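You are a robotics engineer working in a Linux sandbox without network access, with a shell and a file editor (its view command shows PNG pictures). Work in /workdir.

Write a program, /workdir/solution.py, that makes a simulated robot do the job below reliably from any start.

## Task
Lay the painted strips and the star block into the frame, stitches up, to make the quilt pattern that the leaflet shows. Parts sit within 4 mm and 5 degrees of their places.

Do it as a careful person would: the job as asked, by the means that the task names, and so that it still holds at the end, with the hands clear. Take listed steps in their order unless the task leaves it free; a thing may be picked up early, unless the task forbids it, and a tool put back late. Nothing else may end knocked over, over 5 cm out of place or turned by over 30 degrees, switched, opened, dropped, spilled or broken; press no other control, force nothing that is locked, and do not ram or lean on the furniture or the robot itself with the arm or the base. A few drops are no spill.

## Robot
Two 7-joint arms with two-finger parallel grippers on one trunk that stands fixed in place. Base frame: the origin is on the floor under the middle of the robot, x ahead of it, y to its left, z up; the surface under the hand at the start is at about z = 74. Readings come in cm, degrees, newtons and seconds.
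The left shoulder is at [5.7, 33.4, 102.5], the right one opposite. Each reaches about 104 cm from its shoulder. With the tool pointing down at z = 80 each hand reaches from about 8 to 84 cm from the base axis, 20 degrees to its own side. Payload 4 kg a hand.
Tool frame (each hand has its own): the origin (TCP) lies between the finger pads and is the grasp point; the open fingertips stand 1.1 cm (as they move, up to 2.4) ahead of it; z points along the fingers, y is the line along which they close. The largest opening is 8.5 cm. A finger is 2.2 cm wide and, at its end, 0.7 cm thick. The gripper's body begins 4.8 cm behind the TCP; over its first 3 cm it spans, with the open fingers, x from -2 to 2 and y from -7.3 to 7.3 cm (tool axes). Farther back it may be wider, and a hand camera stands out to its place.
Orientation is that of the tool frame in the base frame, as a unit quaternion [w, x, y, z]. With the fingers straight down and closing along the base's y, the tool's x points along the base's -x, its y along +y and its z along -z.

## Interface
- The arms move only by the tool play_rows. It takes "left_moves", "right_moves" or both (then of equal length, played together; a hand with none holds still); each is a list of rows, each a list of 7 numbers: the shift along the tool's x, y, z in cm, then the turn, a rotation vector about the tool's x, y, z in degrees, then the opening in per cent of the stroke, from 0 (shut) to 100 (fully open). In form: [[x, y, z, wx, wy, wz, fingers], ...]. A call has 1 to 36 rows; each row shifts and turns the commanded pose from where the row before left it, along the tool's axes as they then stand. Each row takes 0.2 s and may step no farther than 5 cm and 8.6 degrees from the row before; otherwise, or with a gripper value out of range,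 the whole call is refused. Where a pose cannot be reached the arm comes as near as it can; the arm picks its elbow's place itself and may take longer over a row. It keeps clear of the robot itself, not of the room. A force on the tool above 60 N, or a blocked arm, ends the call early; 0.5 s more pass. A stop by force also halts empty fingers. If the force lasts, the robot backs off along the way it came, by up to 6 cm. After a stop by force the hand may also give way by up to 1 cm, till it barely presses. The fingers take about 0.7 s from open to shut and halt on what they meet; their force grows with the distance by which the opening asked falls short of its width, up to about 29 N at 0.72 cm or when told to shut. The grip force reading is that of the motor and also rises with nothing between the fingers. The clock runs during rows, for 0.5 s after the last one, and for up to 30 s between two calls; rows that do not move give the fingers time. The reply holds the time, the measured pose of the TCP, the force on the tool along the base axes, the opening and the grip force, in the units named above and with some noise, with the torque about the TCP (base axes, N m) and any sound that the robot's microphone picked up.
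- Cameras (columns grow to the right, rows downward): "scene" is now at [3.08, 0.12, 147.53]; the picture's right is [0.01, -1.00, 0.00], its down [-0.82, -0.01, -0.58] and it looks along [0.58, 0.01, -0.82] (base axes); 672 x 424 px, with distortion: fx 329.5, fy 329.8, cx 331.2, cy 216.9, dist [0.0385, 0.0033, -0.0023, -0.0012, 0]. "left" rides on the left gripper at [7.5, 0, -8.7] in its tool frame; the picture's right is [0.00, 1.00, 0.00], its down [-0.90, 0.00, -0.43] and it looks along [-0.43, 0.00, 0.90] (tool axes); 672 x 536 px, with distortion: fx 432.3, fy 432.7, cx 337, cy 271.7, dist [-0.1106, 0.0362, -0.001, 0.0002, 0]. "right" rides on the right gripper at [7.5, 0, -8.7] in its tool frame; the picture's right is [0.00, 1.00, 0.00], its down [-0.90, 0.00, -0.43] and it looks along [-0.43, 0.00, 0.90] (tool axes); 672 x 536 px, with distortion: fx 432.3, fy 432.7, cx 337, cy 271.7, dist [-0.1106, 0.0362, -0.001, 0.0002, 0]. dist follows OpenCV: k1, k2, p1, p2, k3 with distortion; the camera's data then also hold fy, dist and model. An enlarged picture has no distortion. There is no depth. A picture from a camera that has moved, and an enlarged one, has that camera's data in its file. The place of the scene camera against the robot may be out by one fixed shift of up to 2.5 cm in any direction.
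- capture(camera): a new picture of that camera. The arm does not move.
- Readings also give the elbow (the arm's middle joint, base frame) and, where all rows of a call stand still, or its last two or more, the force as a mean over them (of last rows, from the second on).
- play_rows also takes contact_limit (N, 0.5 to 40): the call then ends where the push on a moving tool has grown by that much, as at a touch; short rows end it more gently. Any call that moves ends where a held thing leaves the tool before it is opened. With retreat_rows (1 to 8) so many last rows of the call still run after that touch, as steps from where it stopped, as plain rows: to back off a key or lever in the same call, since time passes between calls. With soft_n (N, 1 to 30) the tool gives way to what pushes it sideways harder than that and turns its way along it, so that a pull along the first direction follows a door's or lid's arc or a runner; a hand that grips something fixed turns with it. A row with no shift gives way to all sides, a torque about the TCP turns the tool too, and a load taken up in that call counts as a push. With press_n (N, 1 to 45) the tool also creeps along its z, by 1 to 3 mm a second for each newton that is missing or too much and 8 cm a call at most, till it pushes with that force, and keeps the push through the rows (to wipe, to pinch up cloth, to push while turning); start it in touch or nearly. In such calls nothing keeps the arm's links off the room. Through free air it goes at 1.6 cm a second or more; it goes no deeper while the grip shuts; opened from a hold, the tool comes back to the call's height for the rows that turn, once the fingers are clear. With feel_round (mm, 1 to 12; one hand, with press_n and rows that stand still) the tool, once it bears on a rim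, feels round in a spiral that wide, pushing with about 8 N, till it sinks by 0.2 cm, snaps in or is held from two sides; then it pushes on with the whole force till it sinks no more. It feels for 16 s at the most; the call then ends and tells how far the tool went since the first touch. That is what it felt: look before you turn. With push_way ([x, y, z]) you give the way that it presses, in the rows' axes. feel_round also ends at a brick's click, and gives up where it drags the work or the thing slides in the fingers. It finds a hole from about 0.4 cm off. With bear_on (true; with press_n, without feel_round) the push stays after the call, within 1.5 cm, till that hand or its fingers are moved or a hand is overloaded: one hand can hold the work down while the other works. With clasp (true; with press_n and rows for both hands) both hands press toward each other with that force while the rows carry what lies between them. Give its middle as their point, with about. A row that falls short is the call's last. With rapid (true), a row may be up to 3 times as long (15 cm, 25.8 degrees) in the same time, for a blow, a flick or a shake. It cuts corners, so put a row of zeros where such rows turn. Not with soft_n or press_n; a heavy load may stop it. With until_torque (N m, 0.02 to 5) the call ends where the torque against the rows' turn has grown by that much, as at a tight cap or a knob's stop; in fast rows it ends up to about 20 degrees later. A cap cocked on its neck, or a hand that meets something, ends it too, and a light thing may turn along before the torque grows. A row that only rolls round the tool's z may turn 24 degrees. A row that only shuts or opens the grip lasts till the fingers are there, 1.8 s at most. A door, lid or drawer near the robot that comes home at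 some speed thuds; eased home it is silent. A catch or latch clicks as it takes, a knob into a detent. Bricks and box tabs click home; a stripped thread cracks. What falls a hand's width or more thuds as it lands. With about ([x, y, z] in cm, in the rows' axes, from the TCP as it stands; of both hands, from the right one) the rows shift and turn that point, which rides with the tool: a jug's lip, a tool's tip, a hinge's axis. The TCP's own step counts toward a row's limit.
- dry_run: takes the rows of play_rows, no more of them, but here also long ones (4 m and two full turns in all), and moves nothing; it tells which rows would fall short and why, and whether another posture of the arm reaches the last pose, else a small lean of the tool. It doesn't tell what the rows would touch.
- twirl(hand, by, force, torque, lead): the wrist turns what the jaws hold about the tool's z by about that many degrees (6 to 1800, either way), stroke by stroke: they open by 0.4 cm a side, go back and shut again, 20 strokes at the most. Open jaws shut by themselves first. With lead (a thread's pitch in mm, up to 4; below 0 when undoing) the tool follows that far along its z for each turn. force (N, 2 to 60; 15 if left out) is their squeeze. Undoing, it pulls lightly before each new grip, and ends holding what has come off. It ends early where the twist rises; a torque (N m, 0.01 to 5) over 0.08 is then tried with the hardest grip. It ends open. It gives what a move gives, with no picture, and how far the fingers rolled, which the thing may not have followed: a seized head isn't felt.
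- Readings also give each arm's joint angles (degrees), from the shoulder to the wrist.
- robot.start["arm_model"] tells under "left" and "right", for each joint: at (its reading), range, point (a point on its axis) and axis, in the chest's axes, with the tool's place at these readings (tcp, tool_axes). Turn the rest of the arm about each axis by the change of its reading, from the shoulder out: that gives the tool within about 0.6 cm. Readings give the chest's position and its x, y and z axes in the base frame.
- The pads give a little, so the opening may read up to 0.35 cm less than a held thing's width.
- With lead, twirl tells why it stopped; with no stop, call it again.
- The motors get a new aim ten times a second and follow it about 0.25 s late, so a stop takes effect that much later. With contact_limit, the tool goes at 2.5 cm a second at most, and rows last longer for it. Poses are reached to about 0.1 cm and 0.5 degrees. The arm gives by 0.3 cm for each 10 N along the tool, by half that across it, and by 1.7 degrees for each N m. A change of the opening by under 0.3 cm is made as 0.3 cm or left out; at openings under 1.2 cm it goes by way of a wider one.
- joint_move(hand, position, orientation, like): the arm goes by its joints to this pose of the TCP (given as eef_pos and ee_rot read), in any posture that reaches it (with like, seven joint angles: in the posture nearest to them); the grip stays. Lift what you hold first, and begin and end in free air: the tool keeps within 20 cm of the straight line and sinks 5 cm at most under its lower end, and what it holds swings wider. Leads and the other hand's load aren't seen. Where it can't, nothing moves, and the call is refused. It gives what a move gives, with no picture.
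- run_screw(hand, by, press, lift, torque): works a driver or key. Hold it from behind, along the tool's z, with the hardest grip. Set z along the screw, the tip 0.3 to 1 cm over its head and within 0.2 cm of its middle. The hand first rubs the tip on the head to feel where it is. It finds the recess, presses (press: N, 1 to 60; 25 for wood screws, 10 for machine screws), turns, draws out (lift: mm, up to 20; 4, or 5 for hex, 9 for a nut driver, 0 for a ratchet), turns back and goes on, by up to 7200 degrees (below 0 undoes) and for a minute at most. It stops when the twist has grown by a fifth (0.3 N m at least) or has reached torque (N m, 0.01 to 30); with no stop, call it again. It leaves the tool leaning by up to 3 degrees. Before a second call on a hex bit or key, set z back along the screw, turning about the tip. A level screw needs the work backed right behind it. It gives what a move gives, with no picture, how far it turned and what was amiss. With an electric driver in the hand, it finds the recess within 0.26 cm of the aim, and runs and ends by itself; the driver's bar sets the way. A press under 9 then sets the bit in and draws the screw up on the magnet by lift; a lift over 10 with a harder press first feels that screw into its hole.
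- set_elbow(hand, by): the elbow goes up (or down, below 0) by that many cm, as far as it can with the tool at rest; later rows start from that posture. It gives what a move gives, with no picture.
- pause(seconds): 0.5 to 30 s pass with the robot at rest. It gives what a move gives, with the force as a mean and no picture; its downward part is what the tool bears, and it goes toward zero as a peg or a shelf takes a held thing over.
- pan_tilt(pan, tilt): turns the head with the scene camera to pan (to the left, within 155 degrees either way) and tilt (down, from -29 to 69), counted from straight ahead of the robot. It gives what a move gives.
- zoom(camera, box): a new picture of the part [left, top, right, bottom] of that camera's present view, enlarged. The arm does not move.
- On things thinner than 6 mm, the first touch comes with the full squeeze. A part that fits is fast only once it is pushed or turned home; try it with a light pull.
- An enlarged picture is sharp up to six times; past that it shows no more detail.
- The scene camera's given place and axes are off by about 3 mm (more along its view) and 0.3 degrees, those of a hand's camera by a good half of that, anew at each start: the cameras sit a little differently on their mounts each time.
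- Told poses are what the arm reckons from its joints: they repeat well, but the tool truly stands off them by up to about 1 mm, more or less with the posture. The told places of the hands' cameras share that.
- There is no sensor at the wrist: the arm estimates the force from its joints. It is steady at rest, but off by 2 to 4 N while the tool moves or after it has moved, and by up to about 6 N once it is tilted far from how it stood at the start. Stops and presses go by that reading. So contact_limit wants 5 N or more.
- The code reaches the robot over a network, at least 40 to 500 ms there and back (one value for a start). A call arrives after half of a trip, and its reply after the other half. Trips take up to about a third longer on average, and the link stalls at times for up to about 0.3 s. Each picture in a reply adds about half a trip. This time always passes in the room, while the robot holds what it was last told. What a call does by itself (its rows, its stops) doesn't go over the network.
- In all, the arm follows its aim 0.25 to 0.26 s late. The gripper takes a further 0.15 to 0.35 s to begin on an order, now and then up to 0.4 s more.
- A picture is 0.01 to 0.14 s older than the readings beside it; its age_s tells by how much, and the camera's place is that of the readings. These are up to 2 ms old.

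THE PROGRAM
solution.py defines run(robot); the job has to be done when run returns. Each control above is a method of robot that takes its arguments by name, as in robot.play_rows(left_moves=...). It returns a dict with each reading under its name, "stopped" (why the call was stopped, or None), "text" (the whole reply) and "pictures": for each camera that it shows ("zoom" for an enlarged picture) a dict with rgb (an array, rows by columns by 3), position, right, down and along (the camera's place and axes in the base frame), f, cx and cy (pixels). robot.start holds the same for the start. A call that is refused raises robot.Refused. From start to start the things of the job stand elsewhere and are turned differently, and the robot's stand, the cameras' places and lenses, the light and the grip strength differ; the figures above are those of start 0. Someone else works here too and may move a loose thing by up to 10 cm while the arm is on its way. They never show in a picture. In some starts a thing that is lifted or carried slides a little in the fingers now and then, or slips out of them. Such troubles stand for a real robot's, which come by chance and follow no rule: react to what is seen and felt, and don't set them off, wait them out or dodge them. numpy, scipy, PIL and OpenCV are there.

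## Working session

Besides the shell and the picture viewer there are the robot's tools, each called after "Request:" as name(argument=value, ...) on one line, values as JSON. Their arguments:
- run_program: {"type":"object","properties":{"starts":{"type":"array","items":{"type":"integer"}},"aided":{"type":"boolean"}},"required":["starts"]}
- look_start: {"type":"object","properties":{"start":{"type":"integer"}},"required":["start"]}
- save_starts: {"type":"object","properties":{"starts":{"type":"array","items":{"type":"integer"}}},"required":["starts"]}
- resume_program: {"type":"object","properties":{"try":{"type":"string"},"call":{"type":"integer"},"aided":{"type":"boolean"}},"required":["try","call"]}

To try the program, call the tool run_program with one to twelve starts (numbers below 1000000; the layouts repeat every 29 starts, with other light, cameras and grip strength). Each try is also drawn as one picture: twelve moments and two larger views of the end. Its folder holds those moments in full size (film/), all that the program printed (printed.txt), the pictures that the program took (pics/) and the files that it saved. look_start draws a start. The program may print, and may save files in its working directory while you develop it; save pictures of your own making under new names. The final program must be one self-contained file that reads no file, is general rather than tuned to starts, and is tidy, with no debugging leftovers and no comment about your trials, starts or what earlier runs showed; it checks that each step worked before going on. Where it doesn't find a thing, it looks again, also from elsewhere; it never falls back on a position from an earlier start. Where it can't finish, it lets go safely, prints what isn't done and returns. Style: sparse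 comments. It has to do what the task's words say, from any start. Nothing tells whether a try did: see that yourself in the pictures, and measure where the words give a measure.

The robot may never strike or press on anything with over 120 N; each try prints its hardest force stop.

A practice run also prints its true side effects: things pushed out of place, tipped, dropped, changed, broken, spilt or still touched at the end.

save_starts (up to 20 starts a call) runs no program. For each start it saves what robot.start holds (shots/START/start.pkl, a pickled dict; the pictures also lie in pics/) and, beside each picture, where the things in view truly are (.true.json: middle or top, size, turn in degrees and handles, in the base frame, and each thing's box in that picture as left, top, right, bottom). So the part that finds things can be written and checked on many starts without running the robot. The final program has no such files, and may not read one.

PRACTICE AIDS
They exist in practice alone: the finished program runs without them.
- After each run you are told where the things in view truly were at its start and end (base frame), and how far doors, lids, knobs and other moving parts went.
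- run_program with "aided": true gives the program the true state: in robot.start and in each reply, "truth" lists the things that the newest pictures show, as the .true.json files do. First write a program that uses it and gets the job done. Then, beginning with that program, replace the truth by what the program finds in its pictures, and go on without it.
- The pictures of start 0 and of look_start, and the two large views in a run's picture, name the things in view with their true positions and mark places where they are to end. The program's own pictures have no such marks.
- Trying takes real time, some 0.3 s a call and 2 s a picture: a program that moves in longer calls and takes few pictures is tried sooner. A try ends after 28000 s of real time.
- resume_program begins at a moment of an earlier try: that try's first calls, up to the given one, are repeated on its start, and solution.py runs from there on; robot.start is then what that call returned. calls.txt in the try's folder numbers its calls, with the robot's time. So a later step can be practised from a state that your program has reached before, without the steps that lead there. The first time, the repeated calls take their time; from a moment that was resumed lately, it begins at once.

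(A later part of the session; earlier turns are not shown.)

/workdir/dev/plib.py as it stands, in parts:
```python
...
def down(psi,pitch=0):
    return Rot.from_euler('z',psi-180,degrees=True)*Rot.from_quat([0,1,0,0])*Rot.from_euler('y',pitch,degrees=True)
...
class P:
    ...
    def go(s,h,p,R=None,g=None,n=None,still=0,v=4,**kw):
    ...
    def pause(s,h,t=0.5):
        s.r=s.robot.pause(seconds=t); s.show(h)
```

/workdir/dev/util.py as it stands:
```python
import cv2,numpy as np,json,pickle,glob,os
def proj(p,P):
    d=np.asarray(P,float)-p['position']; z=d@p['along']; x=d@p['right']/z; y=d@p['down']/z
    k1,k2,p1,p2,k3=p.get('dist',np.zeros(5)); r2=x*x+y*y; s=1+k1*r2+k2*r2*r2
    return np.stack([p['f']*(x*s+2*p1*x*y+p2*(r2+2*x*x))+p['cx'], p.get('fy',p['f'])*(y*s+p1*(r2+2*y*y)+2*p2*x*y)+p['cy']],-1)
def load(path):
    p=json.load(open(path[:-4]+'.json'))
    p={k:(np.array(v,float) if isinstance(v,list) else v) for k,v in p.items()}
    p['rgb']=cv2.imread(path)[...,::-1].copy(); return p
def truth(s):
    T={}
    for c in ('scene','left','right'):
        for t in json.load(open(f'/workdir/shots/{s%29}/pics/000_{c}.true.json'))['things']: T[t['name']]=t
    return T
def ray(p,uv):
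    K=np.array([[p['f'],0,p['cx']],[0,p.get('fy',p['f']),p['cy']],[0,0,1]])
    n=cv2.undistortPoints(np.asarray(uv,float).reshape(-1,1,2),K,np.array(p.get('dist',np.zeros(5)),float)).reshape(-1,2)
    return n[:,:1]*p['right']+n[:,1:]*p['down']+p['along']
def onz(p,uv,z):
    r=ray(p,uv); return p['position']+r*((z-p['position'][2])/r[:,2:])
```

```bash
cd /workdir; grep -v "^\[\|^STOP" runs/004_start0/printed.txt | cut -c1-190 | sed 's/ q \[.*//' | awk 'NR<=62'; grep -B1 "^STOP" runs/004_start0/printed.txt | grep cmd | cut -c1-120; ls runs/004_start0/pics | grep png | tr '\n' ' '
```

```text
1.4 left cmd [ 40.  40. 105.] err [-0.05  0.03  0.01] [ 0.25 -0.07  0.04] F [0.0, 1.8, 0.6] gap 8.53 0.0
4.0 right cmd [55.  0. 95.] err [-0.04 -0.07  0.11] [ 0.11  0.   -0.23] F [-2.1, -0.9, -1.0] gap 8.53 0.1
5.1 right cmd [55.  0. 95.] err [-0.04 -0.06  0.09] [ 0.11  0.   -0.23] F [-2.0, -0.7, -1.1] gap 8.53 0.0
6.7 right cmd [55.  0. 95.] err [-0.04 -0.06  0.09] [ 0.11  0.   -0.23] F [-2.0, -0.7, -1.1] gap 8.53 0.0
10.3 right cmd [58. -3. 92.] err [0.02 0.01 0.12] [-0.24 -0.24  0.16] F [-1.0, 0.9, -1.2] gap 8.53 0.1
11.4 right cmd [58. -3. 92.] err [ 0.07 -0.09  0.1 ] [-0.08 -0.08  0.16] F [-0.6, 1.2, -1.0] gap 8.53 0.0
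13.0 right cmd [58. -3. 92.] err [ 0.07 -0.09  0.11] [-0.08 -0.08  0.16] F [-0.7, 1.2, -1.0] gap 8.53 0.1
16.3 right cmd [60.  0. 93.] err [ 0.   -0.03  0.01] [-0.23  0.23 -0.  ] F [-1.1, -0.1, -1.3] gap 8.53 0.0
17.4 right cmd [60.  0. 93.] err [ 0.03 -0.1   0.07] [-0.11  0.23  0.11] F [-1.1, -0.2, -1.0] gap 8.53 0.2
19.0 right cmd [60.  0. 93.] err [ 0.03 -0.1   0.06] [-0.11  0.23  0.11] F [-1.1, -0.2, -1.1] gap 8.53 0.0
22.4 right cmd [58.  3. 90.] err [ 0.03 -0.1  -0.02] [ 0.   -0.16 -0.16] F [0.0, -0.5, 1.6] gap 8.53 0.0
23.5 right cmd [58.  3. 90.] err [ 0.01 -0.1   0.08] [ 0.   -0.16 -0.  ] F [-0.2, -0.6, 1.1] gap 8.53 0.1
25.1 right cmd [58.  3. 90.] err [ 0.01 -0.1   0.08] [ 0.   -0.16 -0.  ] F [-0.2, -0.6, 1.3] gap 8.53 0.1
29.2 right cmd [52.  0. 88.] err [-0.02  0.03 -0.13] [ 0.11 -0.23 -0.23] F [-0.1, -0.9, -0.2] gap 8.53 0.1
30.4 right cmd [52.  0. 88.] err [-0.02  0.03 -0.1 ] [ 0.23 -0.23 -0.23] F [0.1, -1.0, -0.2] gap 8.53 0.1
32.0 right cmd [52.  0. 88.] err [-0.02  0.03 -0.11] [ 0.23 -0.23 -0.23] F [0.0, -0.9, -0.2] gap 8.53 0.0
34.1 right cmd [58.  0. 80.] err [ 0.04 -0.03 -0.15] [0.   0.11 0.  ] F [-1.8, -0.8, -0.9] gap 0.0 23.8
35.9 right cmd [58.  0. 79.] err [-0.01  0.03 -0.11] [0. 0. 0.] F [-1.7, -1.2, -0.5] gap 0.0 22.9
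37.8 right cmd [58.  0. 75.] err [0.02 0.02 3.23] [0. 0. 0.] F [-1.4, -0.6, 0.2] gap 0.0 23.2
39.0 right cmd [5.802e+01 2.000e-02 7.823e+01] err [0. 0. 0.] [0. 0. 0.] F [-1.5, -0.4, 0.2] gap 0.0 20.1
39.8 right cmd [5.802e+01 2.000e-02 7.973e+01] err [ 0.   -0.06  0.01] [0. 0. 0.] F [-1.2, 0.4, -1.3] gap 0.0 23.6
40.9 right cmd [5.802e+01 2.000e-02 7.973e+01] err [ 0.01 -0.04 -0.01] [0. 0. 0.] F [-1.2, 0.3, -1.3] gap 0.0 23.4
42.7 right cmd [58.  0. 79.] err [-0.03  0.01 -0.01] [0. 0. 0.] F [-1.2, -0.6, 0.3] gap 1.8 0.0
44.8 right cmd [58.  0. 75.] err [0.   0.06 3.25] [0. 0. 0.] F [-0.8, -0.4, -0.5] gap 1.8 0.0
45.9 right cmd [5.800e+01 6.000e-02 7.825e+01] err [ 0.   -0.01  0.  ] [0. 0. 0.] F [-0.9, -0.4, -0.2] gap 1.8 0.1
46.7 right cmd [5.800e+01 6.000e-02 7.975e+01] err [-0.01 -0.09 -0.05] [0.   0.11 0.  ] F [-0.2, 0.0, -0.2] gap 1.8 0.1
47.8 right cmd [5.800e+01 6.000e-02 7.975e+01] err [ 0.02 -0.07 -0.03] [0. 0. 0.] F [-0.3, 0.2, 0.4] gap 1.8 0.1
49.5 right cmd [58.  0. 79.] err [ 0.01 -0.06 -0.01] [0. 0. 0.] F [-0.4, 0.0, -0.4] gap 3.6 0.0
51.7 right cmd [58.  0. 75.] err [ 0.03 -0.02  3.13] [0. 0. 0.] F [-0.3, 0.0, -0.1] gap 3.6 0.1
52.8 right cmd [ 5.803e+01 -2.000e-02  7.813e+01] err [ 0.   -0.01  0.01] [0. 0. 0.] F [-0.3, 0.0, -0.1] gap 3.6 0.1
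53.6 right cmd [ 5.803e+01 -2.000e-02  7.963e+01] err [-0.06 -0.04 -0.01] [0. 0. 0.] F [-0.1, -0.4, -1.2] gap 3.6 0.1
54.8 right cmd [ 5.803e+01 -2.000e-02  7.963e+01] err [-0.05 -0.05 -0.03] [0. 0. 0.] F [-0.3, -0.6, -0.9] gap 3.6 0.2
56.5 right cmd [58.  0. 79.] err [-0.06 -0.06  0.  ] [0. 0. 0.] F [-1.3, -1.0, -0.1] gap 5.08 0.2
58.8 right cmd [58.  0. 75.] err [-0.02 -0.02  2.92] [0. 0. 0.] F [-1.3, -1.1, 1.7] gap 5.08 0.1
59.9 right cmd [ 5.798e+01 -2.000e-02  7.792e+01] err [0.   0.01 0.01] [0. 0. 0.] F [-1.3, -0.7, 1.6] gap 5.08 0.1
60.8 right cmd [ 5.798e+01 -2.000e-02  7.942e+01] err [ 0.01 -0.06 -0.03] [0.   0.11 0.  ] F [0.1, 0.2, 0.2] gap 5.08 0.0
61.9 right cmd [ 5.798e+01 -2.000e-02  7.942e+01] err [ 0.01 -0.04  0.  ] [0. 0. 0.] F [0.0, 0.5, 0.0] gap 5.08 0.0
63.7 right cmd [58.  0. 79.] err [ 0.01 -0.05 -0.01] [0. 0. 0.] F [-0.7, 0.7, 0.9] gap 8.47 0.2
67.1 right cmd [58.  0. 75.] err [-0.05 -0.07  1.94] [0.11 0.   0.  ] F [-0.7, -0.6, 0.9] gap 8.47 0.2
68.2 right cmd [ 5.795e+01 -7.000e-02  7.694e+01] err [0.01 0.01 0.  ] [-0.11  0.    0.  ] F [-0.5, -0.5, 0.8] gap 8.47 0.5
69.0 right cmd [ 5.795e+01 -7.000e-02  7.844e+01] err [ 0.07 -0.02 -0.08] [-0.11  0.11  0.  ] F [-0.4, 0.3, -1.6] gap 8.47 0.0
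70.1 right cmd [ 5.795e+01 -7.000e-02  7.844e+01] err [ 0.07 -0.01 -0.08] [-0.11  0.    0.  ] F [-0.5, 0.4, -1.5] gap 8.47 0.0
71.9 right cmd [58.  0. 95.] err [ 0.04  0.12 -0.01] [0.   0.11 0.  ] F [-0.9, -0.9, -1.1] gap 8.47 0.2
74.1 right cmd [ 45. -25. 105.] err [0.05 0.08 0.07] [ 0.   -0.23 -0.  ] F [-0.1, 0.9, -0.8] gap 8.47 0.0
75.8 right cmd [ 40. -40. 105.] err [0.05 0.08 0.07] [ 0.07 -0.25 -0.04] F [-0.8, -1.0, -1.1] gap 8.47 0.0
79.4 left cmd [55.  0. 95.] err [ 0.07  0.11 -0.15] [0.34 0.11 0.11] F [-0.8, 0.1, 0.4] gap 8.53 0.2
80.5 left cmd [55.  0. 95.] err [ 0.05  0.11 -0.16] [0.34 0.11 0.11] F [-0.9, 0.0, 0.6] gap 8.53 0.0
82.1 left cmd [55.  0. 95.] err [ 0.05  0.12 -0.16] [0.34 0.11 0.11] F [-0.7, 0.0, 0.3] gap 8.53 0.0
86.2 left cmd [58.  3. 92.] err [-0.04  0.07 -0.22] [ 0.32  0.16 -0.16] F [0.2, 0.9, 1.1] gap 8.53 0.1
87.3 left cmd [58.  3. 92.] err [-0.02  0.08 -0.2 ] [ 0.32  0.16 -0.16] F [0.2, 0.9, 0.8] gap 8.53 0.1
88.9 left cmd [58.  3. 92.] err [-0.02  0.08 -0.2 ] [ 0.32  0.16 -0.16] F [0.3, 1.0, 0.8] gap 8.53 0.1
92.3 left cmd [60.  0. 93.] err [ 0.01 -0.02 -0.21] [0.34 0.34 0.11] F [-0.1, 1.8, 1.0] gap 8.53 0.1
93.4 left cmd [60.  0. 93.] err [ 0.    0.01 -0.26] [0.46 0.34 0.  ] F [0.3, 1.6, 1.0] gap 8.53 0.1
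95.0 left cmd [60.  0. 93.] err [ 0.    0.01 -0.26] [0.46 0.34 0.  ] F [-0.1, 1.3, 0.9] gap 8.53 0.0
98.4 left cmd [58. -3. 90.] err [-0.03  0.11 -0.34] [0.08 0.08 0.  ] F [0.0, 2.3, 2.9] gap 8.53 0.0
99.5 left cmd [58. -3. 90.] err [-0.02  0.09 -0.3 ] [0.08 0.08 0.16] F [0.1, 2.2, 3.2] gap 8.53 0.0
101.1 left cmd [58. -3. 90.] err [-0.02  0.09 -0.31] [0.08 0.08 0.16] F [-0.1, 2.4, 3.1] gap 8.53 0.1
104.4 left cmd [52.  0. 88.] err [-0.02  0.08 -0.31] [ 0.11  0.   -0.23] F [1.4, 2.0, 1.4] gap 8.53 0.0
105.5 left cmd [52.  0. 88.] err [-0.03  0.05 -0.31] [ 0.11  0.   -0.11] F [1.4, 2.0, 1.1] gap 8.53 0.0
107.1 left cmd [52.  0. 88.] err [-0.03  0.05 -0.31] [ 0.11  0.   -0.11] F [1.4, 1.8, 1.6] gap 8.53 0.0
109.3 left cmd [58.  0. 80.] err [-0.07  0.08 -0.36] [ 0.34  0.11 -0.23] F [1.2, 1.9, 1.3] gap 0.0 23.2
111.1 left cmd [58.  0. 79.] err [-0.12  0.08 -0.31] [ 0.34  0.11 -0.11] F [0.8, 3.1, 2.2] gap 0.0 23.6
37.8 right cmd [58.  0. 75.] err [0.02 0.02 3.23] [0. 0. 0.] F [-1.4, -0.6, 0.2] gap 0.0 23.2 q [20.0, 59.7, -27.6, 65.0
44.8 right cmd [58.  0. 75.] err [0.   0.06 3.25] [0. 0. 0.] F [-0.8, -0.4, -0.5] gap 1.8 0.0 q [20.0, 59.6, -27.7, 65.0
51.7 right cmd [58.  0. 75.] err [ 0.03 -0.02  3.13] [0. 0. 0.] F [-0.3, 0.0, -0.1] gap 3.6 0.1 q [19.9, 59.7, -27.8, 65
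58.8 right cmd [58.  0. 75.] err [-0.02 -0.02  2.92] [0. 0. 0.] F [-1.3, -1.1, 1.7] gap 5.08 0.1 q [19.9, 59.9, -27.8, 6
67.1 right cmd [58.  0. 75.] err [-0.05 -0.07  1.94] [0.11 0.   0.  ] F [-0.7, -0.6, 0.9] gap 8.47 0.2 q [19.8, 60.6, -2
112.8 left cmd [58.  0. 75.] err [-0.14  0.08  3.19] [ 0.34  0.11 -0.11] F [0.5, 3.1, 2.2] gap 0.0 23.6 q [15.1, 63.1, -
119.6 left cmd [58.  0. 75.] err [ 0.02 -0.01  3.21] [0.   0.11 0.23] F [1.1, 2.3, 0.0] gap 1.8 0.0 q [15.0, 63.1, -40.9
126.3 left cmd [58.  0. 75.] err [0.01 0.01 3.07] [0.   0.11 0.23] F [0.3, 1.8, 2.7] gap 3.6 0.1 q [15.0, 63.2, -40.7, 6
133.3 left cmd [58.  0. 75.] err [ 0.05 -0.02  2.86] [ 0.    0.11 -0.23] F [-1.3, -0.2, 1.6] gap 5.08 0.3 q [15.1, 63.4,
141.3 left cmd [58.  0. 75.] err [0.03 0.05 1.84] [ 0.   -0.11 -0.34] F [-0.3, 2.0, 2.2] gap 8.53 0.4 q [15.2, 63.9, -40
000_left.png 000_right.png 000_scene.png 006_right.png 007_zoom.png 012_right.png 013_zoom.png 018_right.png 019_zoom.png 024_right.png 025_zoom.png 030_right.png 031_zoom.png 033_right.png 040_right.png 048_right.png 055_right.png 062_right.png 069_right.png 073_right.png 079_left.png 080_zoom.png 085_left.png 086_zoom.png 091_left.png 092_zoom.png 097_left.png 098_zoom.png 103_left.png 104_zoom.png 106_left.png 140_left.png 142_scene.png 
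```

```bash
cd /workdir/runs/004_start0/pics; python3 -c "
import cv2,numpy as np
I=[cv2.imread(f+'.png')[:536] for f in ['012_right','013_zoom','018_right','025_zoom','048_right','103_left']]
cv2.imwrite('/tmp/a.png',np.vstack([np.hstack(I[0:3]),np.hstack(I[3:6])]))
"
```

```text
(no output)
```

View /tmp/a.png

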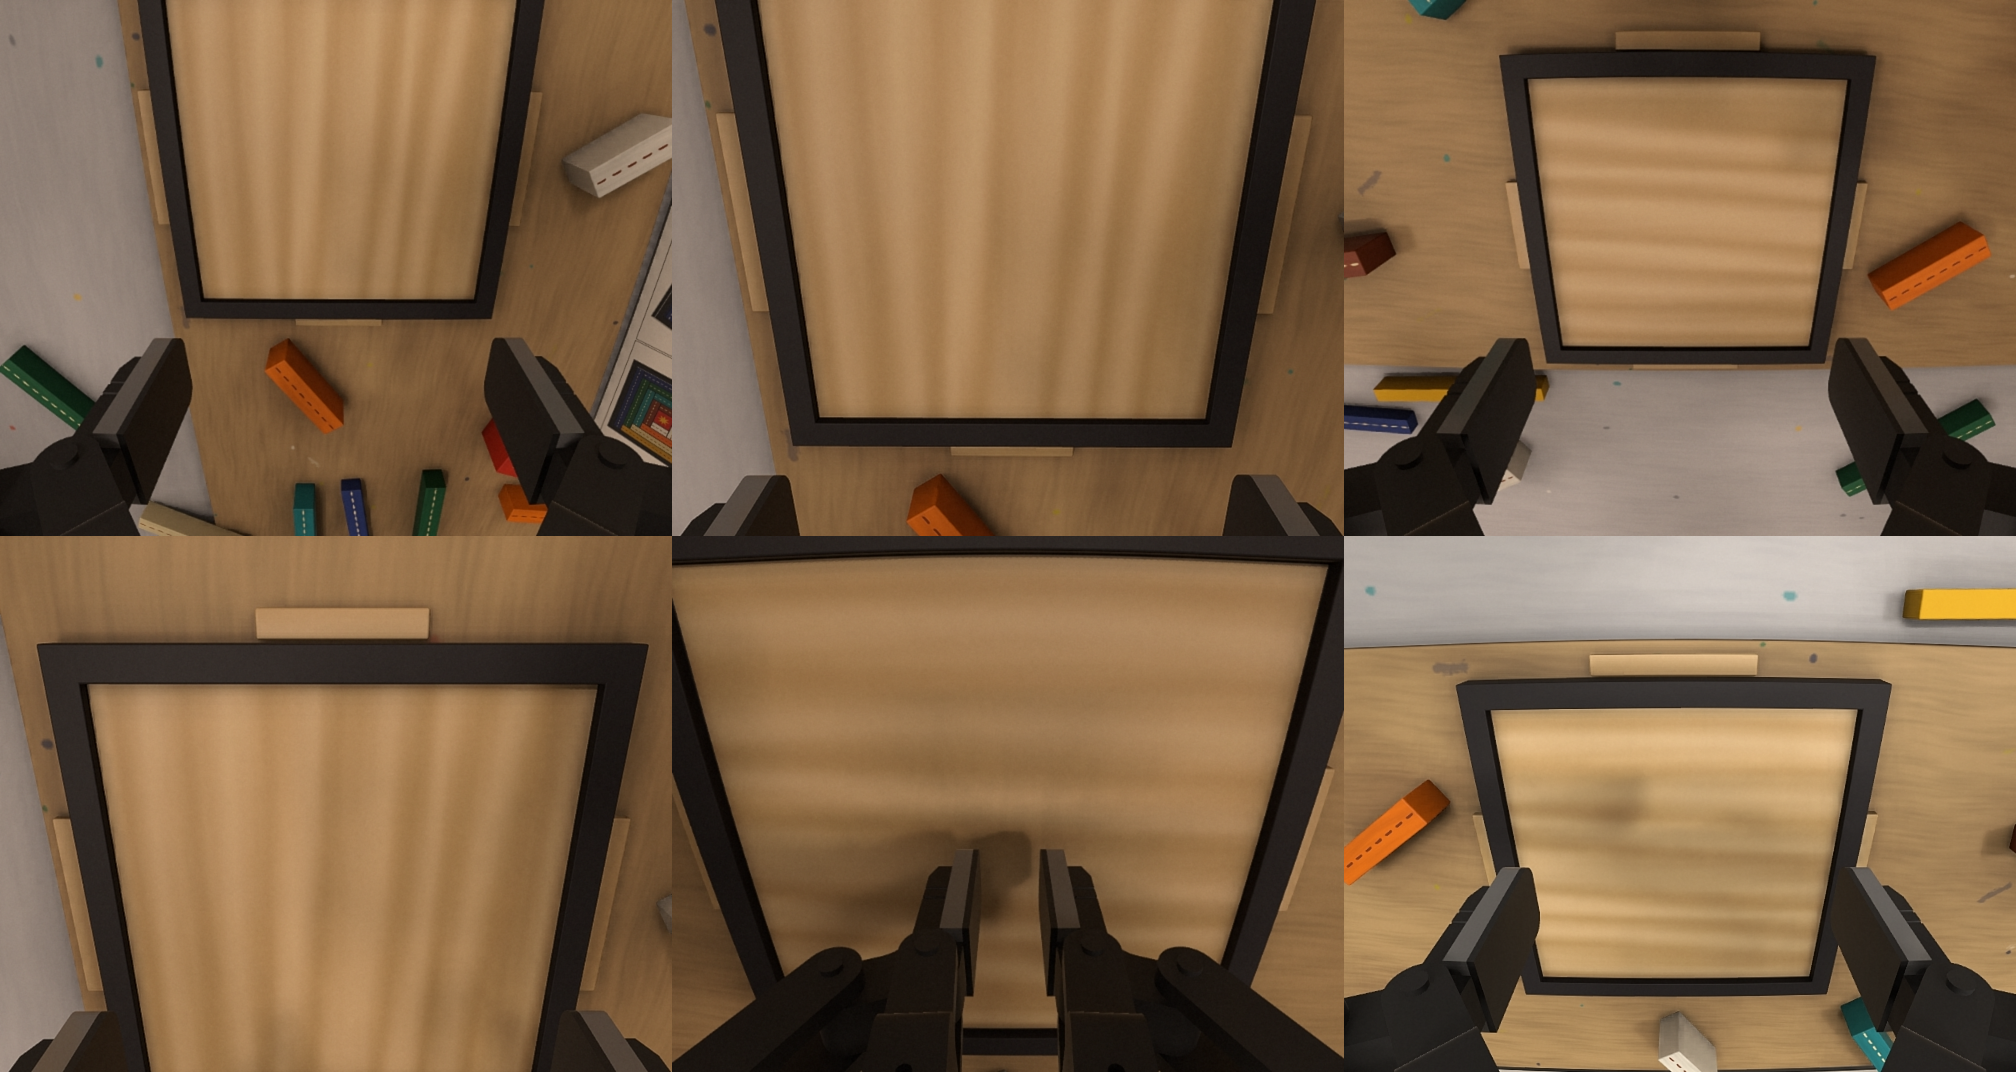

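```bash
cd /workdir/dev; cat > ba.py <<'E'
from util import *
from scipy.spatial.transform import Rotation as Rot
from scipy.optimize import least_squares
from scipy.ndimage import map_coordinates
import sys
D='../runs/004_start0/pics/'
names={'right':['006_right','012_right','018_right','024_right','030_right','048_right','007_zoom','013_zoom','019_zoom','025_zoom','031_zoom'],'left':['079_left','085_left','091_left','097_left','103_left','106_left','080_zoom','086_zoom','092_zoom','098_zoom','104_zoom']}
def fix(p,c):
    R=np.stack([p['right'],p['down'],p['along']],1); q=dict(p)
    q['position']=p['position']+R@c[:3]; R2=R@Rot.from_rotvec(c[3:6],degrees=True).as_matrix()
    q['right'],q['down'],q['along']=R2.T; return q
def edges(x,cam):
    cx,cy,yaw,a,b,zf,zt=x[:7]; out=[]
    t=np.linspace(-0.9,0.9,30)
    for k in range(4):
        an=np.radians(yaw+90*k); n=np.array([np.cos(an),np.sin(an),0]); u=np.array([-n[1],n[0],0]); c=np.array([cx,cy,0])
        s=(cam-c)@n
        out.append((c+n*a+np.outer(t*a,u)+[0,0,zf if s<a else zt],u,-n,s<a))
        if s<b: out.append((c+n*b+np.outer(t*b,u)+[0,0,zt],u,n,2))
        else: out.append((c+n*b+np.outer(t*b,u)+[0,0,zt],u,n,3))
    return out
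for h in names:
  for sub in (slice(0,6),slice(6,None)):
    pics=[load(D+n+'.png') for n in names[h][sub]]
    x=np.array([58.1,-0.4,0,9.15,10.3,75.85,76.4,0,0,0,0,0,0.])
    for rng in (14,6,3,3):
        obs=[]
        for p in pics:
            q=fix(p,x[7:]); g=cv2.GaussianBlur(p['rgb'][...,0].astype('f4'),(0,0),0.6); o=[]
            for P,u,n,kind in edges(x,p['position']):
                a=proj(q,P); tt=proj(q,P+u*.01)-a; nn=np.stack([-tt[:,1],tt[:,0]],1); nn/=np.linalg.norm(nn,axis=1)[:,None]
                nn*=np.sign(((proj(q,P+n*.01)-a)*nn).sum(1))[:,None]
                s=np.arange(-rng-2,rng+2.01,.25); S=a[:,None]+nn[:,None]*s[None,:,None]
                v=map_coordinates(g,[S[...,1],S[...,0]],order=1,cval=np.nan); d=v[:,4:]-v[:,:-4]; ok=np.isfinite(d).all(1)&(kind!=3)
                d=np.nan_to_num(d); i=d[:,6:-6].argmax(1)+6; w=np.clip(d[np.arange(len(i))[:,None],i[:,None]+np.arange(-6,7)]-3,0,None)
                off=s[i+2]+(w*np.arange(-6,7)*.25).sum(1)/(w.sum(1)+1e-6); ok&=(d.max(1)>20)
                o.append((a+nn*off[:,None],nn,ok))
            obs.append(o)
        def res(x):
            r=[]
            for p,o in zip(pics,obs):
                q=fix(p,x[7:])
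                for (P,u,n,k),(m,nn,ok) in zip(edges(x,p['position']),o): r.append((((proj(q,P)-m)*nn).sum(1))[ok])
            return np.concatenate(r+[x[7:]*5])
        x=least_squares(res,x,loss='soft_l1',f_scale=.5).x
    r=res(x); print(h,x[:7].round(3),x[7:].round(3),len(r),np.median(abs(r)).round(2))
E
python3 ba.py
```

```text
right [58.222 -0.421 -0.114  9.005 10.305 75.818 76.263] [ 0.036  0.026 -0.031 -0.015 -0.091  0.025] 1100 0.17
right [ 5.8212e+01 -4.2100e-01 -2.0000e-03  9.0290e+00  1.0363e+01  7.5800e+01
  7.6183e+01] [-0.084  0.099 -0.087  0.172  0.125 -0.015] 835 0.21
left [ 5.8110e+01 -3.7800e-01  2.9000e-02  8.9870e+00  1.0302e+01  7.5725e+01
  7.6157e+01] [-0.211  0.016  0.049 -0.227  0.066 -0.014] 1136 0.16
left [58.105 -0.371  0.14   8.988 10.299 75.644 76.08 ] [-0.297  0.041  0.128 -0.091  0.23  -0.07 ] 867 0.11
```

```bash
cd /workdir; cat dev/plib.py > solution.py; cat >> solution.py <<'E'
def zoom_at(robot,h,pic,P,k):
    d=np.array(P)-pic['position']; z=d@pic['along']; x=d@pic['right']/z; y=d@pic['down']/z; s=1+pic['dist'][0]*(x*x+y*y)+pic['dist'][1]*(x*x+y*y)**2
    u=pic['f']*x*s+pic['cx']; v=pic['f']*y*s+pic['cy']; w=336/k; t=268/k
    u=np.clip(u,w,671-w); v=np.clip(v,t,535-t)
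    return robot.zoom(camera=h,box=[int(u-w),int(v-t),int(u+w),int(v+t)])
def run(robot):
    a=P(robot); h='right'
    a.go('left',[40,40,105],down(200))
    a.go(h,[55,0,95],down(180))
    for p in ([61,0,84],[71,0,86]):
        a.go(h,p,down(180),100); a.pause(h)
        pic=robot.capture(camera=h)['pictures'][h]
        for c in ([[67.2,-9.4,76],[67.2,8.6,76],[67.2,0,76]] if p[0]<70 else [[67.2,-9.4,76],[67.2,8.6,76],[67.2,0,76]]): zoom_at(robot,h,pic,c,6)
    a.go(h,[52,0,84],down(180),100); a.pause(h)
    pic=robot.capture(camera=h)['pictures'][h]
    for c in ([49.2,-9.4,76],[49.2,8.6,76],[49.2,0,76]): zoom_at(robot,h,pic,c,6)
    a.go(h,[58,0,90],down(180),100); a.pause(h)
    pic=robot.capture(camera=h)['pictures'][h]
    for c in ([49.2,-9.4,76],[49.2,8.6,76],[67.2,-9.4,76],[67.2,8.6,76]): zoom_at(robot,h,pic,c,6)
    a.go(h,[66,-20,90],down(180),100); a.pause(h)
    pic=robot.capture(camera=h)['pictures'][h]
    zoom_at(robot,h,pic,[73,-22,77],4)
    a.go(h,[72,-20,90],down(180),100); a.pause(h)
    pic=robot.capture(camera=h)['pictures'][h]
    zoom_at(robot,h,pic,[73,-22,77],4)
    a.go(h,[72,-28,95],down(90),100); a.pause(h)
    pic=robot.capture(camera=h)['pictures'][h]
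    a.go(h,[60,-10,100],down(180,-40),100); a.pause(h)
    pic=robot.capture(camera=h)['pictures'][h]
    a.go(h,[55,-10,100],down(180,20),100); a.pause(h)
    pic=robot.capture(camera=h)['pictures'][h]
    a.go(h,[40,-40,105],down(160))
    h='left'
    a.go(h,[44,32.7,88],down(180),100); a.pause(h)
    pic=robot.capture(camera=h)['pictures'][h]
    for c in ([40.2,24,75.3],[40.2,32.7,75.3],[40.2,41.5,75.3]): zoom_at(robot,h,pic,c,6)
    a.go(h,[40.2,32.7,80],down(267),45)
    a.go(h,[40.2,32.7,77.05],down(267),45)
    robot.capture(camera=h)
    a.go(h,[40.2,32.7,77.05],down(267),0,still=3)
    robot.capture(camera=h)
    a.go(h,[40.2,32.7,85],down(267),0,still=3)
    robot.capture(camera=h)
    a.go(h,[50.1,-0.4,85],down(270),0)
    robot.capture(camera=h)
    a.go(h,[50.3,-0.4,79.2],down(270),0); a.pause(h)
    pic=robot.capture(camera=h)['pictures'][h]
    zoom_at(robot,h,pic,[50.3,-9,77],4)
    robot.capture(camera='scene')
    a.go(h,[50.3,-0.4,77.8],down(270),0,n=10,contact_limit=6); a.pause(h)
    pic=robot.capture(camera=h)['pictures'][h]
    zoom_at(robot,h,pic,[50.3,-9,77],4)
E
```

```text
(no output)
```

Request:
run_program(starts=[0])

```text
start 0: the program ran to its end; ended at 60 s after 69 calls; force stops 0; side effects: quilt frame is still touched; picture: runs/005_start0/film.png
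truly, at the start (base frame, cm): short white strip middle [35.7, 15.6, 75.7], turned -58.0 degrees; long white strip middle [74.2, 0.5, 76.6], turned 33.0 degrees; short brown strip middle [77.4, 25.2, 76.6], turned 8.0 degrees; short orange strip middle [55.8, -16.5, 76.2], turned 124.0 degrees; long brown strip middle [56.4, 23.6, 76.6], turned -82.0 degrees; long orange strip middle [77.6, -30.8, 76.2], turned 171.0 degrees; short teal strip middle [74.5, 15.0, 76.2], turned 34.0 degrees; short cream strip middle [44.3, -35.8, 75.7], turned 160.0 degrees; long teal strip middle [55.2, -34.2, 76.2], turned -90.0 degrees; long cream strip middle [60.8, 32.5, 75.9], turned -90.0 degrees; short green strip middle [66.4, -33.3, 75.9], turned -90.0 degrees; short yellow strip middle [44.0, 18.0, 74.9], turned -88.0 degrees; long green strip middle [36.9, -21.0, 75.0], turned -52.0 degrees; long yellow strip middle [67.5, 33.9, 75.5], turned -117.0 degrees; short blue strip middle [60.3, -36.2, 75.5], turned 98.0 degrees; long blue strip middle [40.2, 32.7, 74.6], turned 87.0 degrees
truly, at the end (base frame, cm): short white strip middle [35.7, 15.6, 75.7], turned -58.0 degrees; short brown strip middle [77.4, 25.2, 76.6], turned 8.0 degrees; short orange strip middle [55.8, -16.5, 76.2], turned 124.0 degrees; long brown strip middle [56.4, 23.6, 76.6], turned -82.0 degrees; long orange strip middle [77.6, -30.8, 76.2], turned 171.0 degrees; short teal strip middle [74.5, 15.0, 76.2], turned 34.0 degrees; short cream strip middle [44.3, -35.8, 75.7], turned 160.0 degrees; long teal strip middle [55.2, -34.2, 76.2], turned -90.0 degrees; long cream strip middle [60.8, 32.5, 75.9], turned -90.0 degrees; short green strip middle [66.4, -33.3, 75.9], turned -90.0 degrees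; short yellow strip middle [44.0, 18.0, 74.9], turned -88.0 degrees; long green strip middle [36.9, -21.0, 75.0], turned -52.0 degrees; long yellow strip middle [67.5, 33.9, 75.5], turned -117.0 degrees; short blue strip middle [60.3, -36.2, 75.5], turned 98.0 degrees; long blue strip middle [40.1, 39.3, 74.7], turned 87.0 degrees; red star block middle [72.3, -21.6, 76.9], turned -111.0 degrees
.1 q [26.6, 21.3, -10.5, 104.8, 55.8, 31.5, 101.5] None
36.0 right cmd [ 55. -10. 100.] err [-0.83  0.03 -0.01] [ 0.29 -0.66  0.3 ] F [1.0, -0.9, 1.2] gap 8.53 0.0 q [10.7, 51.5, -33.2, 43.5, 14.5, 106.0, 146.0] [350.0, -40.0]
37.1 right cmd [ 55. -10. 100.] err [-0.86 -0.08 -0.12] [ 0.17 -0.19  0.32] F [0.6, 1.2, 0.2] gap 8.53 0.1 q [10.7, 52.0, -33.2, 42.9, 14.5, 106.7, 146.2] None
39.7 right cmd [ 40. -40. 105.] err [-0.93 -0.13 -0.19] [ 0.24 -0.62 -0.04] F [-0.8, 0.4, -1.3] gap 8.53 0.1 q [-39.4, 6.0, -29.6, 100.7, 2.8, 73.5, 169.2] [340.0, -10.0]
41.5 left cmd [44.  32.7 88. ] err [ 0.01 -0.04 -0.09] [ 0.   -0.11  0.  ] F [3.0, 2.6, 1.4] gap 8.53 0.0 q [-34.5, 31.4, -49.3, 112.2, 31.0, 50.3, 148.8] [60.0, -360.0]
42.6 left cmd [44.  32.7 88. ] err [ 0.    0.   -0.06] [ 0.   -0.23  0.  ] F [2.8, 2.7, 1.3] gap 8.53 0.0 q [-34.6, 31.3, -49.4, 112.3, 30.9, 50.3, 148.9] None
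46.1 left cmd [40.2 32.7 80. ] err [ 0.    0.05 -0.09] [0.08 0.08 0.08] F [0.9, 0.9, 1.2] gap 3.88 0.0 q [-13.0, 30.9, -17.8, 124.4, 20.1, 27.5, 72.5] [150.0, -340.0]
46.9 left cmd [40.2  32.7  77.05] err [-0.04  0.04  0.36] [ 0.09  0.4  -0.08] F [-0.8, 2.5, 11.9] gap 3.95 2.0 q [-10.8, 34.5, -15.1, 125.2, 22.5, 23.2, 70.5] [150.0, -340.0]
49.0 left cmd [40.2  32.7  77.05] err [ 0.18 -0.01  0.62] [ 0.07 -0.57 -0.24] F [-0.5, 0.9, 18.1] gap 0.0 19.1 q [-10.8, 33.9, -15.1, 125.6, 22.7, 22.4, 70.4] [150.0, -340.0]
50.3 left cmd [40.2 32.7 85. ] err [-0.07 -0.02 -0.3 ] [ 0.24 -0.25 -0.08] F [0.4, 1.5, 1.5] gap 0.0 23.2 q [-17.1, 24.5, -22.9, 122.0, 16.2, 36.1, 75.9] [160.0, -340.0]
STOP stopped in row 3 (left hand): the held thing left the tool; the commanded pose is now the measured one
53.1 left cmd [50.1 -0.4 85. ] err [-0.08 -0.07 -0.02] [0.   0.32 0.  ] F [1.5, 0.7, 1.5] gap 0.0 23.5 q [26.2, 45.5, -19.9, 78.8, 16.2, 58.8, 41.0] [160.0, -270.0]
54.4 left cmd [50.3 -0.4 79.2] err [-0.09 -0.02  0.02] [-0.08  0.24  0.  ] F [0.7, 1.4, 1.4] gap 0.0 24.1 q [26.7, 50.2, -18.5, 81.2, 17.8, 51.6, 39.9] [160.0, -270.0]
55.5 left cmd [50.3 -0.4 79.2] err [-0.08 -0.01  0.03] [-0.08  0.24  0.  ] F [0.7, 1.3, 1.3] gap 0.0 23.5 q [26.6, 50.2, -18.5, 81.3, 17.9, 51.5, 39.9] None
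58.6 left cmd [50.3 -0.4 77.8] err [ 0.   -0.06  0.38] [-0.08  0.24  0.  ] F [-0.6, 1.1, 6.0] gap 0.0 18.6 q [26.9, 51.2, -18.2, 81.4, 18.2, 50.4, 39.7] [160.0, -270.0]
59.7 left cmd [50.3 -0.4 77.8] err [ 0.   -0.06  0.38] [-0.08  0.24  0.  ] F [-0.6, 1.2, 5.9] gap 0.0 18.4 q [26.9, 51.2, -18.2, 81.4, 18.2, 50.4, 39.7] None
```

```bash
cd /workdir/runs/005_start0/pics; ls *.png | tr '\n' ' '; cut -c1-130 ../printed.txt | head -24;  python3 -c "
import cv2,numpy as np,glob
F=sorted(glob.glob('*.png'))[3:]
I=[]
for f in F:
    im=cv2.resize(cv2.imread(f),(336,268),interpolation=cv2.INTER_AREA); cv2.putText(im,f[:-4],(3,15),0,.5,(0,255,0),1); I.append(im)
while len(I)%6: I.append(I[0]*0)
cv2.imwrite('/tmp/a.png',np.vstack([np.hstack(I[i:i+6]) for i in range(0,len(I),6)]))
"
```

```text
000_left.png 000_right.png 000_scene.png 006_right.png 007_zoom.png 008_zoom.png 009_zoom.png 013_right.png 014_zoom.png 015_zoom.png 016_zoom.png 019_right.png 020_zoom.png 021_zoom.png 022_zoom.png 026_right.png 027_zoom.png 028_zoom.png 029_zoom.png 030_zoom.png 033_right.png 034_zoom.png 038_right.png 039_zoom.png 043_right.png 047_right.png 050_right.png 055_left.png 056_zoom.png 057_zoom.png 058_zoom.png 062_left.png 064_left.png 066_left.png 069_left.png 072_left.png 073_zoom.png 074_scene.png 077_left.png 078_zoom.png 1.4 left cmd [ 40.  40. 105.] err [-0.12  0.   -0.05] [-0.34 -0.06  0.15] F [-0.2, 1.7, 0.9] gap 8.53 0.0 q [-58.6, 11.5, -55.4, 9
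4.0 right cmd [55.  0. 95.] err [-0.04 -0.08  0.08] [ 0.11  0.   -0.23] F [-2.0, -0.9, -0.9] gap 8.53 0.1 q [20.4, 46.0, -30.4, 60
5.5 right cmd [61.  0. 84.] err [ 0.02 -0.07  0.03] [ 0.11  0.   -0.23] F [-0.8, -0.8, 0.1] gap 8.53 0.1 q [20.1, 58.8, -28.0, 54.
6.6 right cmd [61.  0. 84.] err [ 0.04 -0.07  0.12] [ 0.11  0.   -0.23] F [-0.6, -0.9, -0.2] gap 8.53 0.0 q [20.1, 58.7, -28.0, 54
9.9 right cmd [71.  0. 86.] err [-0.8  -0.   -0.06] [ 0.11 -0.11 -0.23] F [-0.6, 0.2, -1.5] gap 8.53 0.0 q [26.9, 78.6, -25.8, 1.5
11.1 right cmd [71.  0. 86.] err [-0.81 -0.   -0.09] [ 0.11 -0.11 -0.23] F [-0.4, 0.4, -1.4] gap 8.53 0.0 q [26.9, 78.6, -25.7, 1.
14.1 right cmd [52.  0. 84.] err [-0.75 -0.06 -0.12] [ 0.   -0.57  0.23] F [0.8, -0.7, -0.7] gap 8.53 0.0 q [23.6, 47.3, -23.1, 78
15.2 right cmd [52.  0. 84.] err [-0.75 -0.08 -0.19] [ 0.   -0.11  0.23] F [0.5, -0.6, -1.1] gap 8.53 0.1 q [23.5, 47.6, -23.3, 78
17.1 right cmd [58.  0. 90.] err [-0.73  0.01 -0.13] [0.11 0.   0.23] F [-1.1, 0.2, -0.9] gap 8.53 0.2 q [22.1, 50.1, -24.2, 60.1,
18.2 right cmd [58.  0. 90.] err [-0.77  0.02 -0.1 ] [ 0.   -0.23  0.23] F [-1.3, 0.2, -1.0] gap 8.53 0.0 q [22.2, 50.0, -24.2, 60
20.8 right cmd [ 66. -20.  90.] err [-0.78  0.   -0.14] [ 0.23 -0.11  0.34] F [-0.3, -0.6, -1.1] gap 8.53 0.1 q [0.9, 49.8, -25.7,
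21.9 right cmd [ 66. -20.  90.] err [-0.78  0.01 -0.17] [ 0.   -0.23  0.23] F [0.0, -0.8, -0.9] gap 8.53 0.1 q [1.1, 49.8, -25.5, 
23.5 right cmd [ 72. -20.  90.] err [-0.78  0.06 -0.08] [0.   0.   0.23] F [-0.8, 0.1, 0.1] gap 8.53 0.0 q [4.0, 59.3, -24.5, 40.1
24.6 right cmd [ 72. -20.  90.] err [-0.77  0.01 -0.09] [ 0.   -0.23  0.23] F [-0.6, -0.2, 0.0] gap 8.53 0.0 q [3.9, 59.1, -24.5, 
28.0 right cmd [ 72. -28.  95.] err [-0.76  0.01 -0.07] [-0.08 -0.08 -0.16] F [-1.0, 0.8, -0.6] gap 8.53 0.0 q [1.5, 54.3, -9.4, 3
29.1 right cmd [ 72. -28.  95.] err [-0.76  0.   -0.1 ] [-0.08 -0.08  0.16] F [-0.9, 0.8, -0.9] gap 8.53 0.1 q [1.5, 54.4, -9.5, 3
32.5 right cmd [ 60. -10. 100.] err [-0.85  0.01 -0.15] [-0.04 -0.24  0.11] F [-2.1, -0.6, -2.7] gap 8.53 0.0 q [26.7, 21.2, -10.5
33.5 right cmd [ 60. -10. 100.] err [-0.82 -0.03 -0.18] [ 0.11 -0.24  0.04] F [-1.9, -0.6, -2.6] gap 8.53 0.1 q [26.6, 21.3, -10.5
36.0 right cmd [ 55. -10. 100.] err [-0.83  0.03 -0.01] [ 0.29 -0.66  0.3 ] F [1.0, -0.9, 1.2] gap 8.53 0.0 q [10.7, 51.5, -33.2, 
37.1 right cmd [ 55. -10. 100.] err [-0.86 -0.08 -0.12] [ 0.17 -0.19  0.32] F [0.6, 1.2, 0.2] gap 8.53 0.1 q [10.7, 52.0, -33.2, 4
39.7 right cmd [ 40. -40. 105.] err [-0.93 -0.13 -0.19] [ 0.24 -0.62 -0.04] F [-0.8, 0.4, -1.3] gap 8.53 0.1 q [-39.4, 6.0, -29.6,
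41.5 left cmd [44.  32.7 88. ] err [ 0.01 -0.04 -0.09] [ 0.   -0.11  0.  ] F [3.0, 2.6, 1.4] gap 8.53 0.0 q [-34.5, 31.4, -49.3, 1
42.6 left cmd [44.  32.7 88. ] err [ 0.    0.   -0.06] [ 0.   -0.23  0.  ] F [2.8, 2.7, 1.3] gap 8.53 0.0 q [-34.6, 31.3, -49.4, 1
46.1 left cmd [40.2 32.7 80. ] err [ 0.    0.05 -0.09] [0.08 0.08 0.08] F [0.9, 0.9, 1.2] gap 3.88 0.0 q [-13.0, 30.9, -17.8, 124.
```

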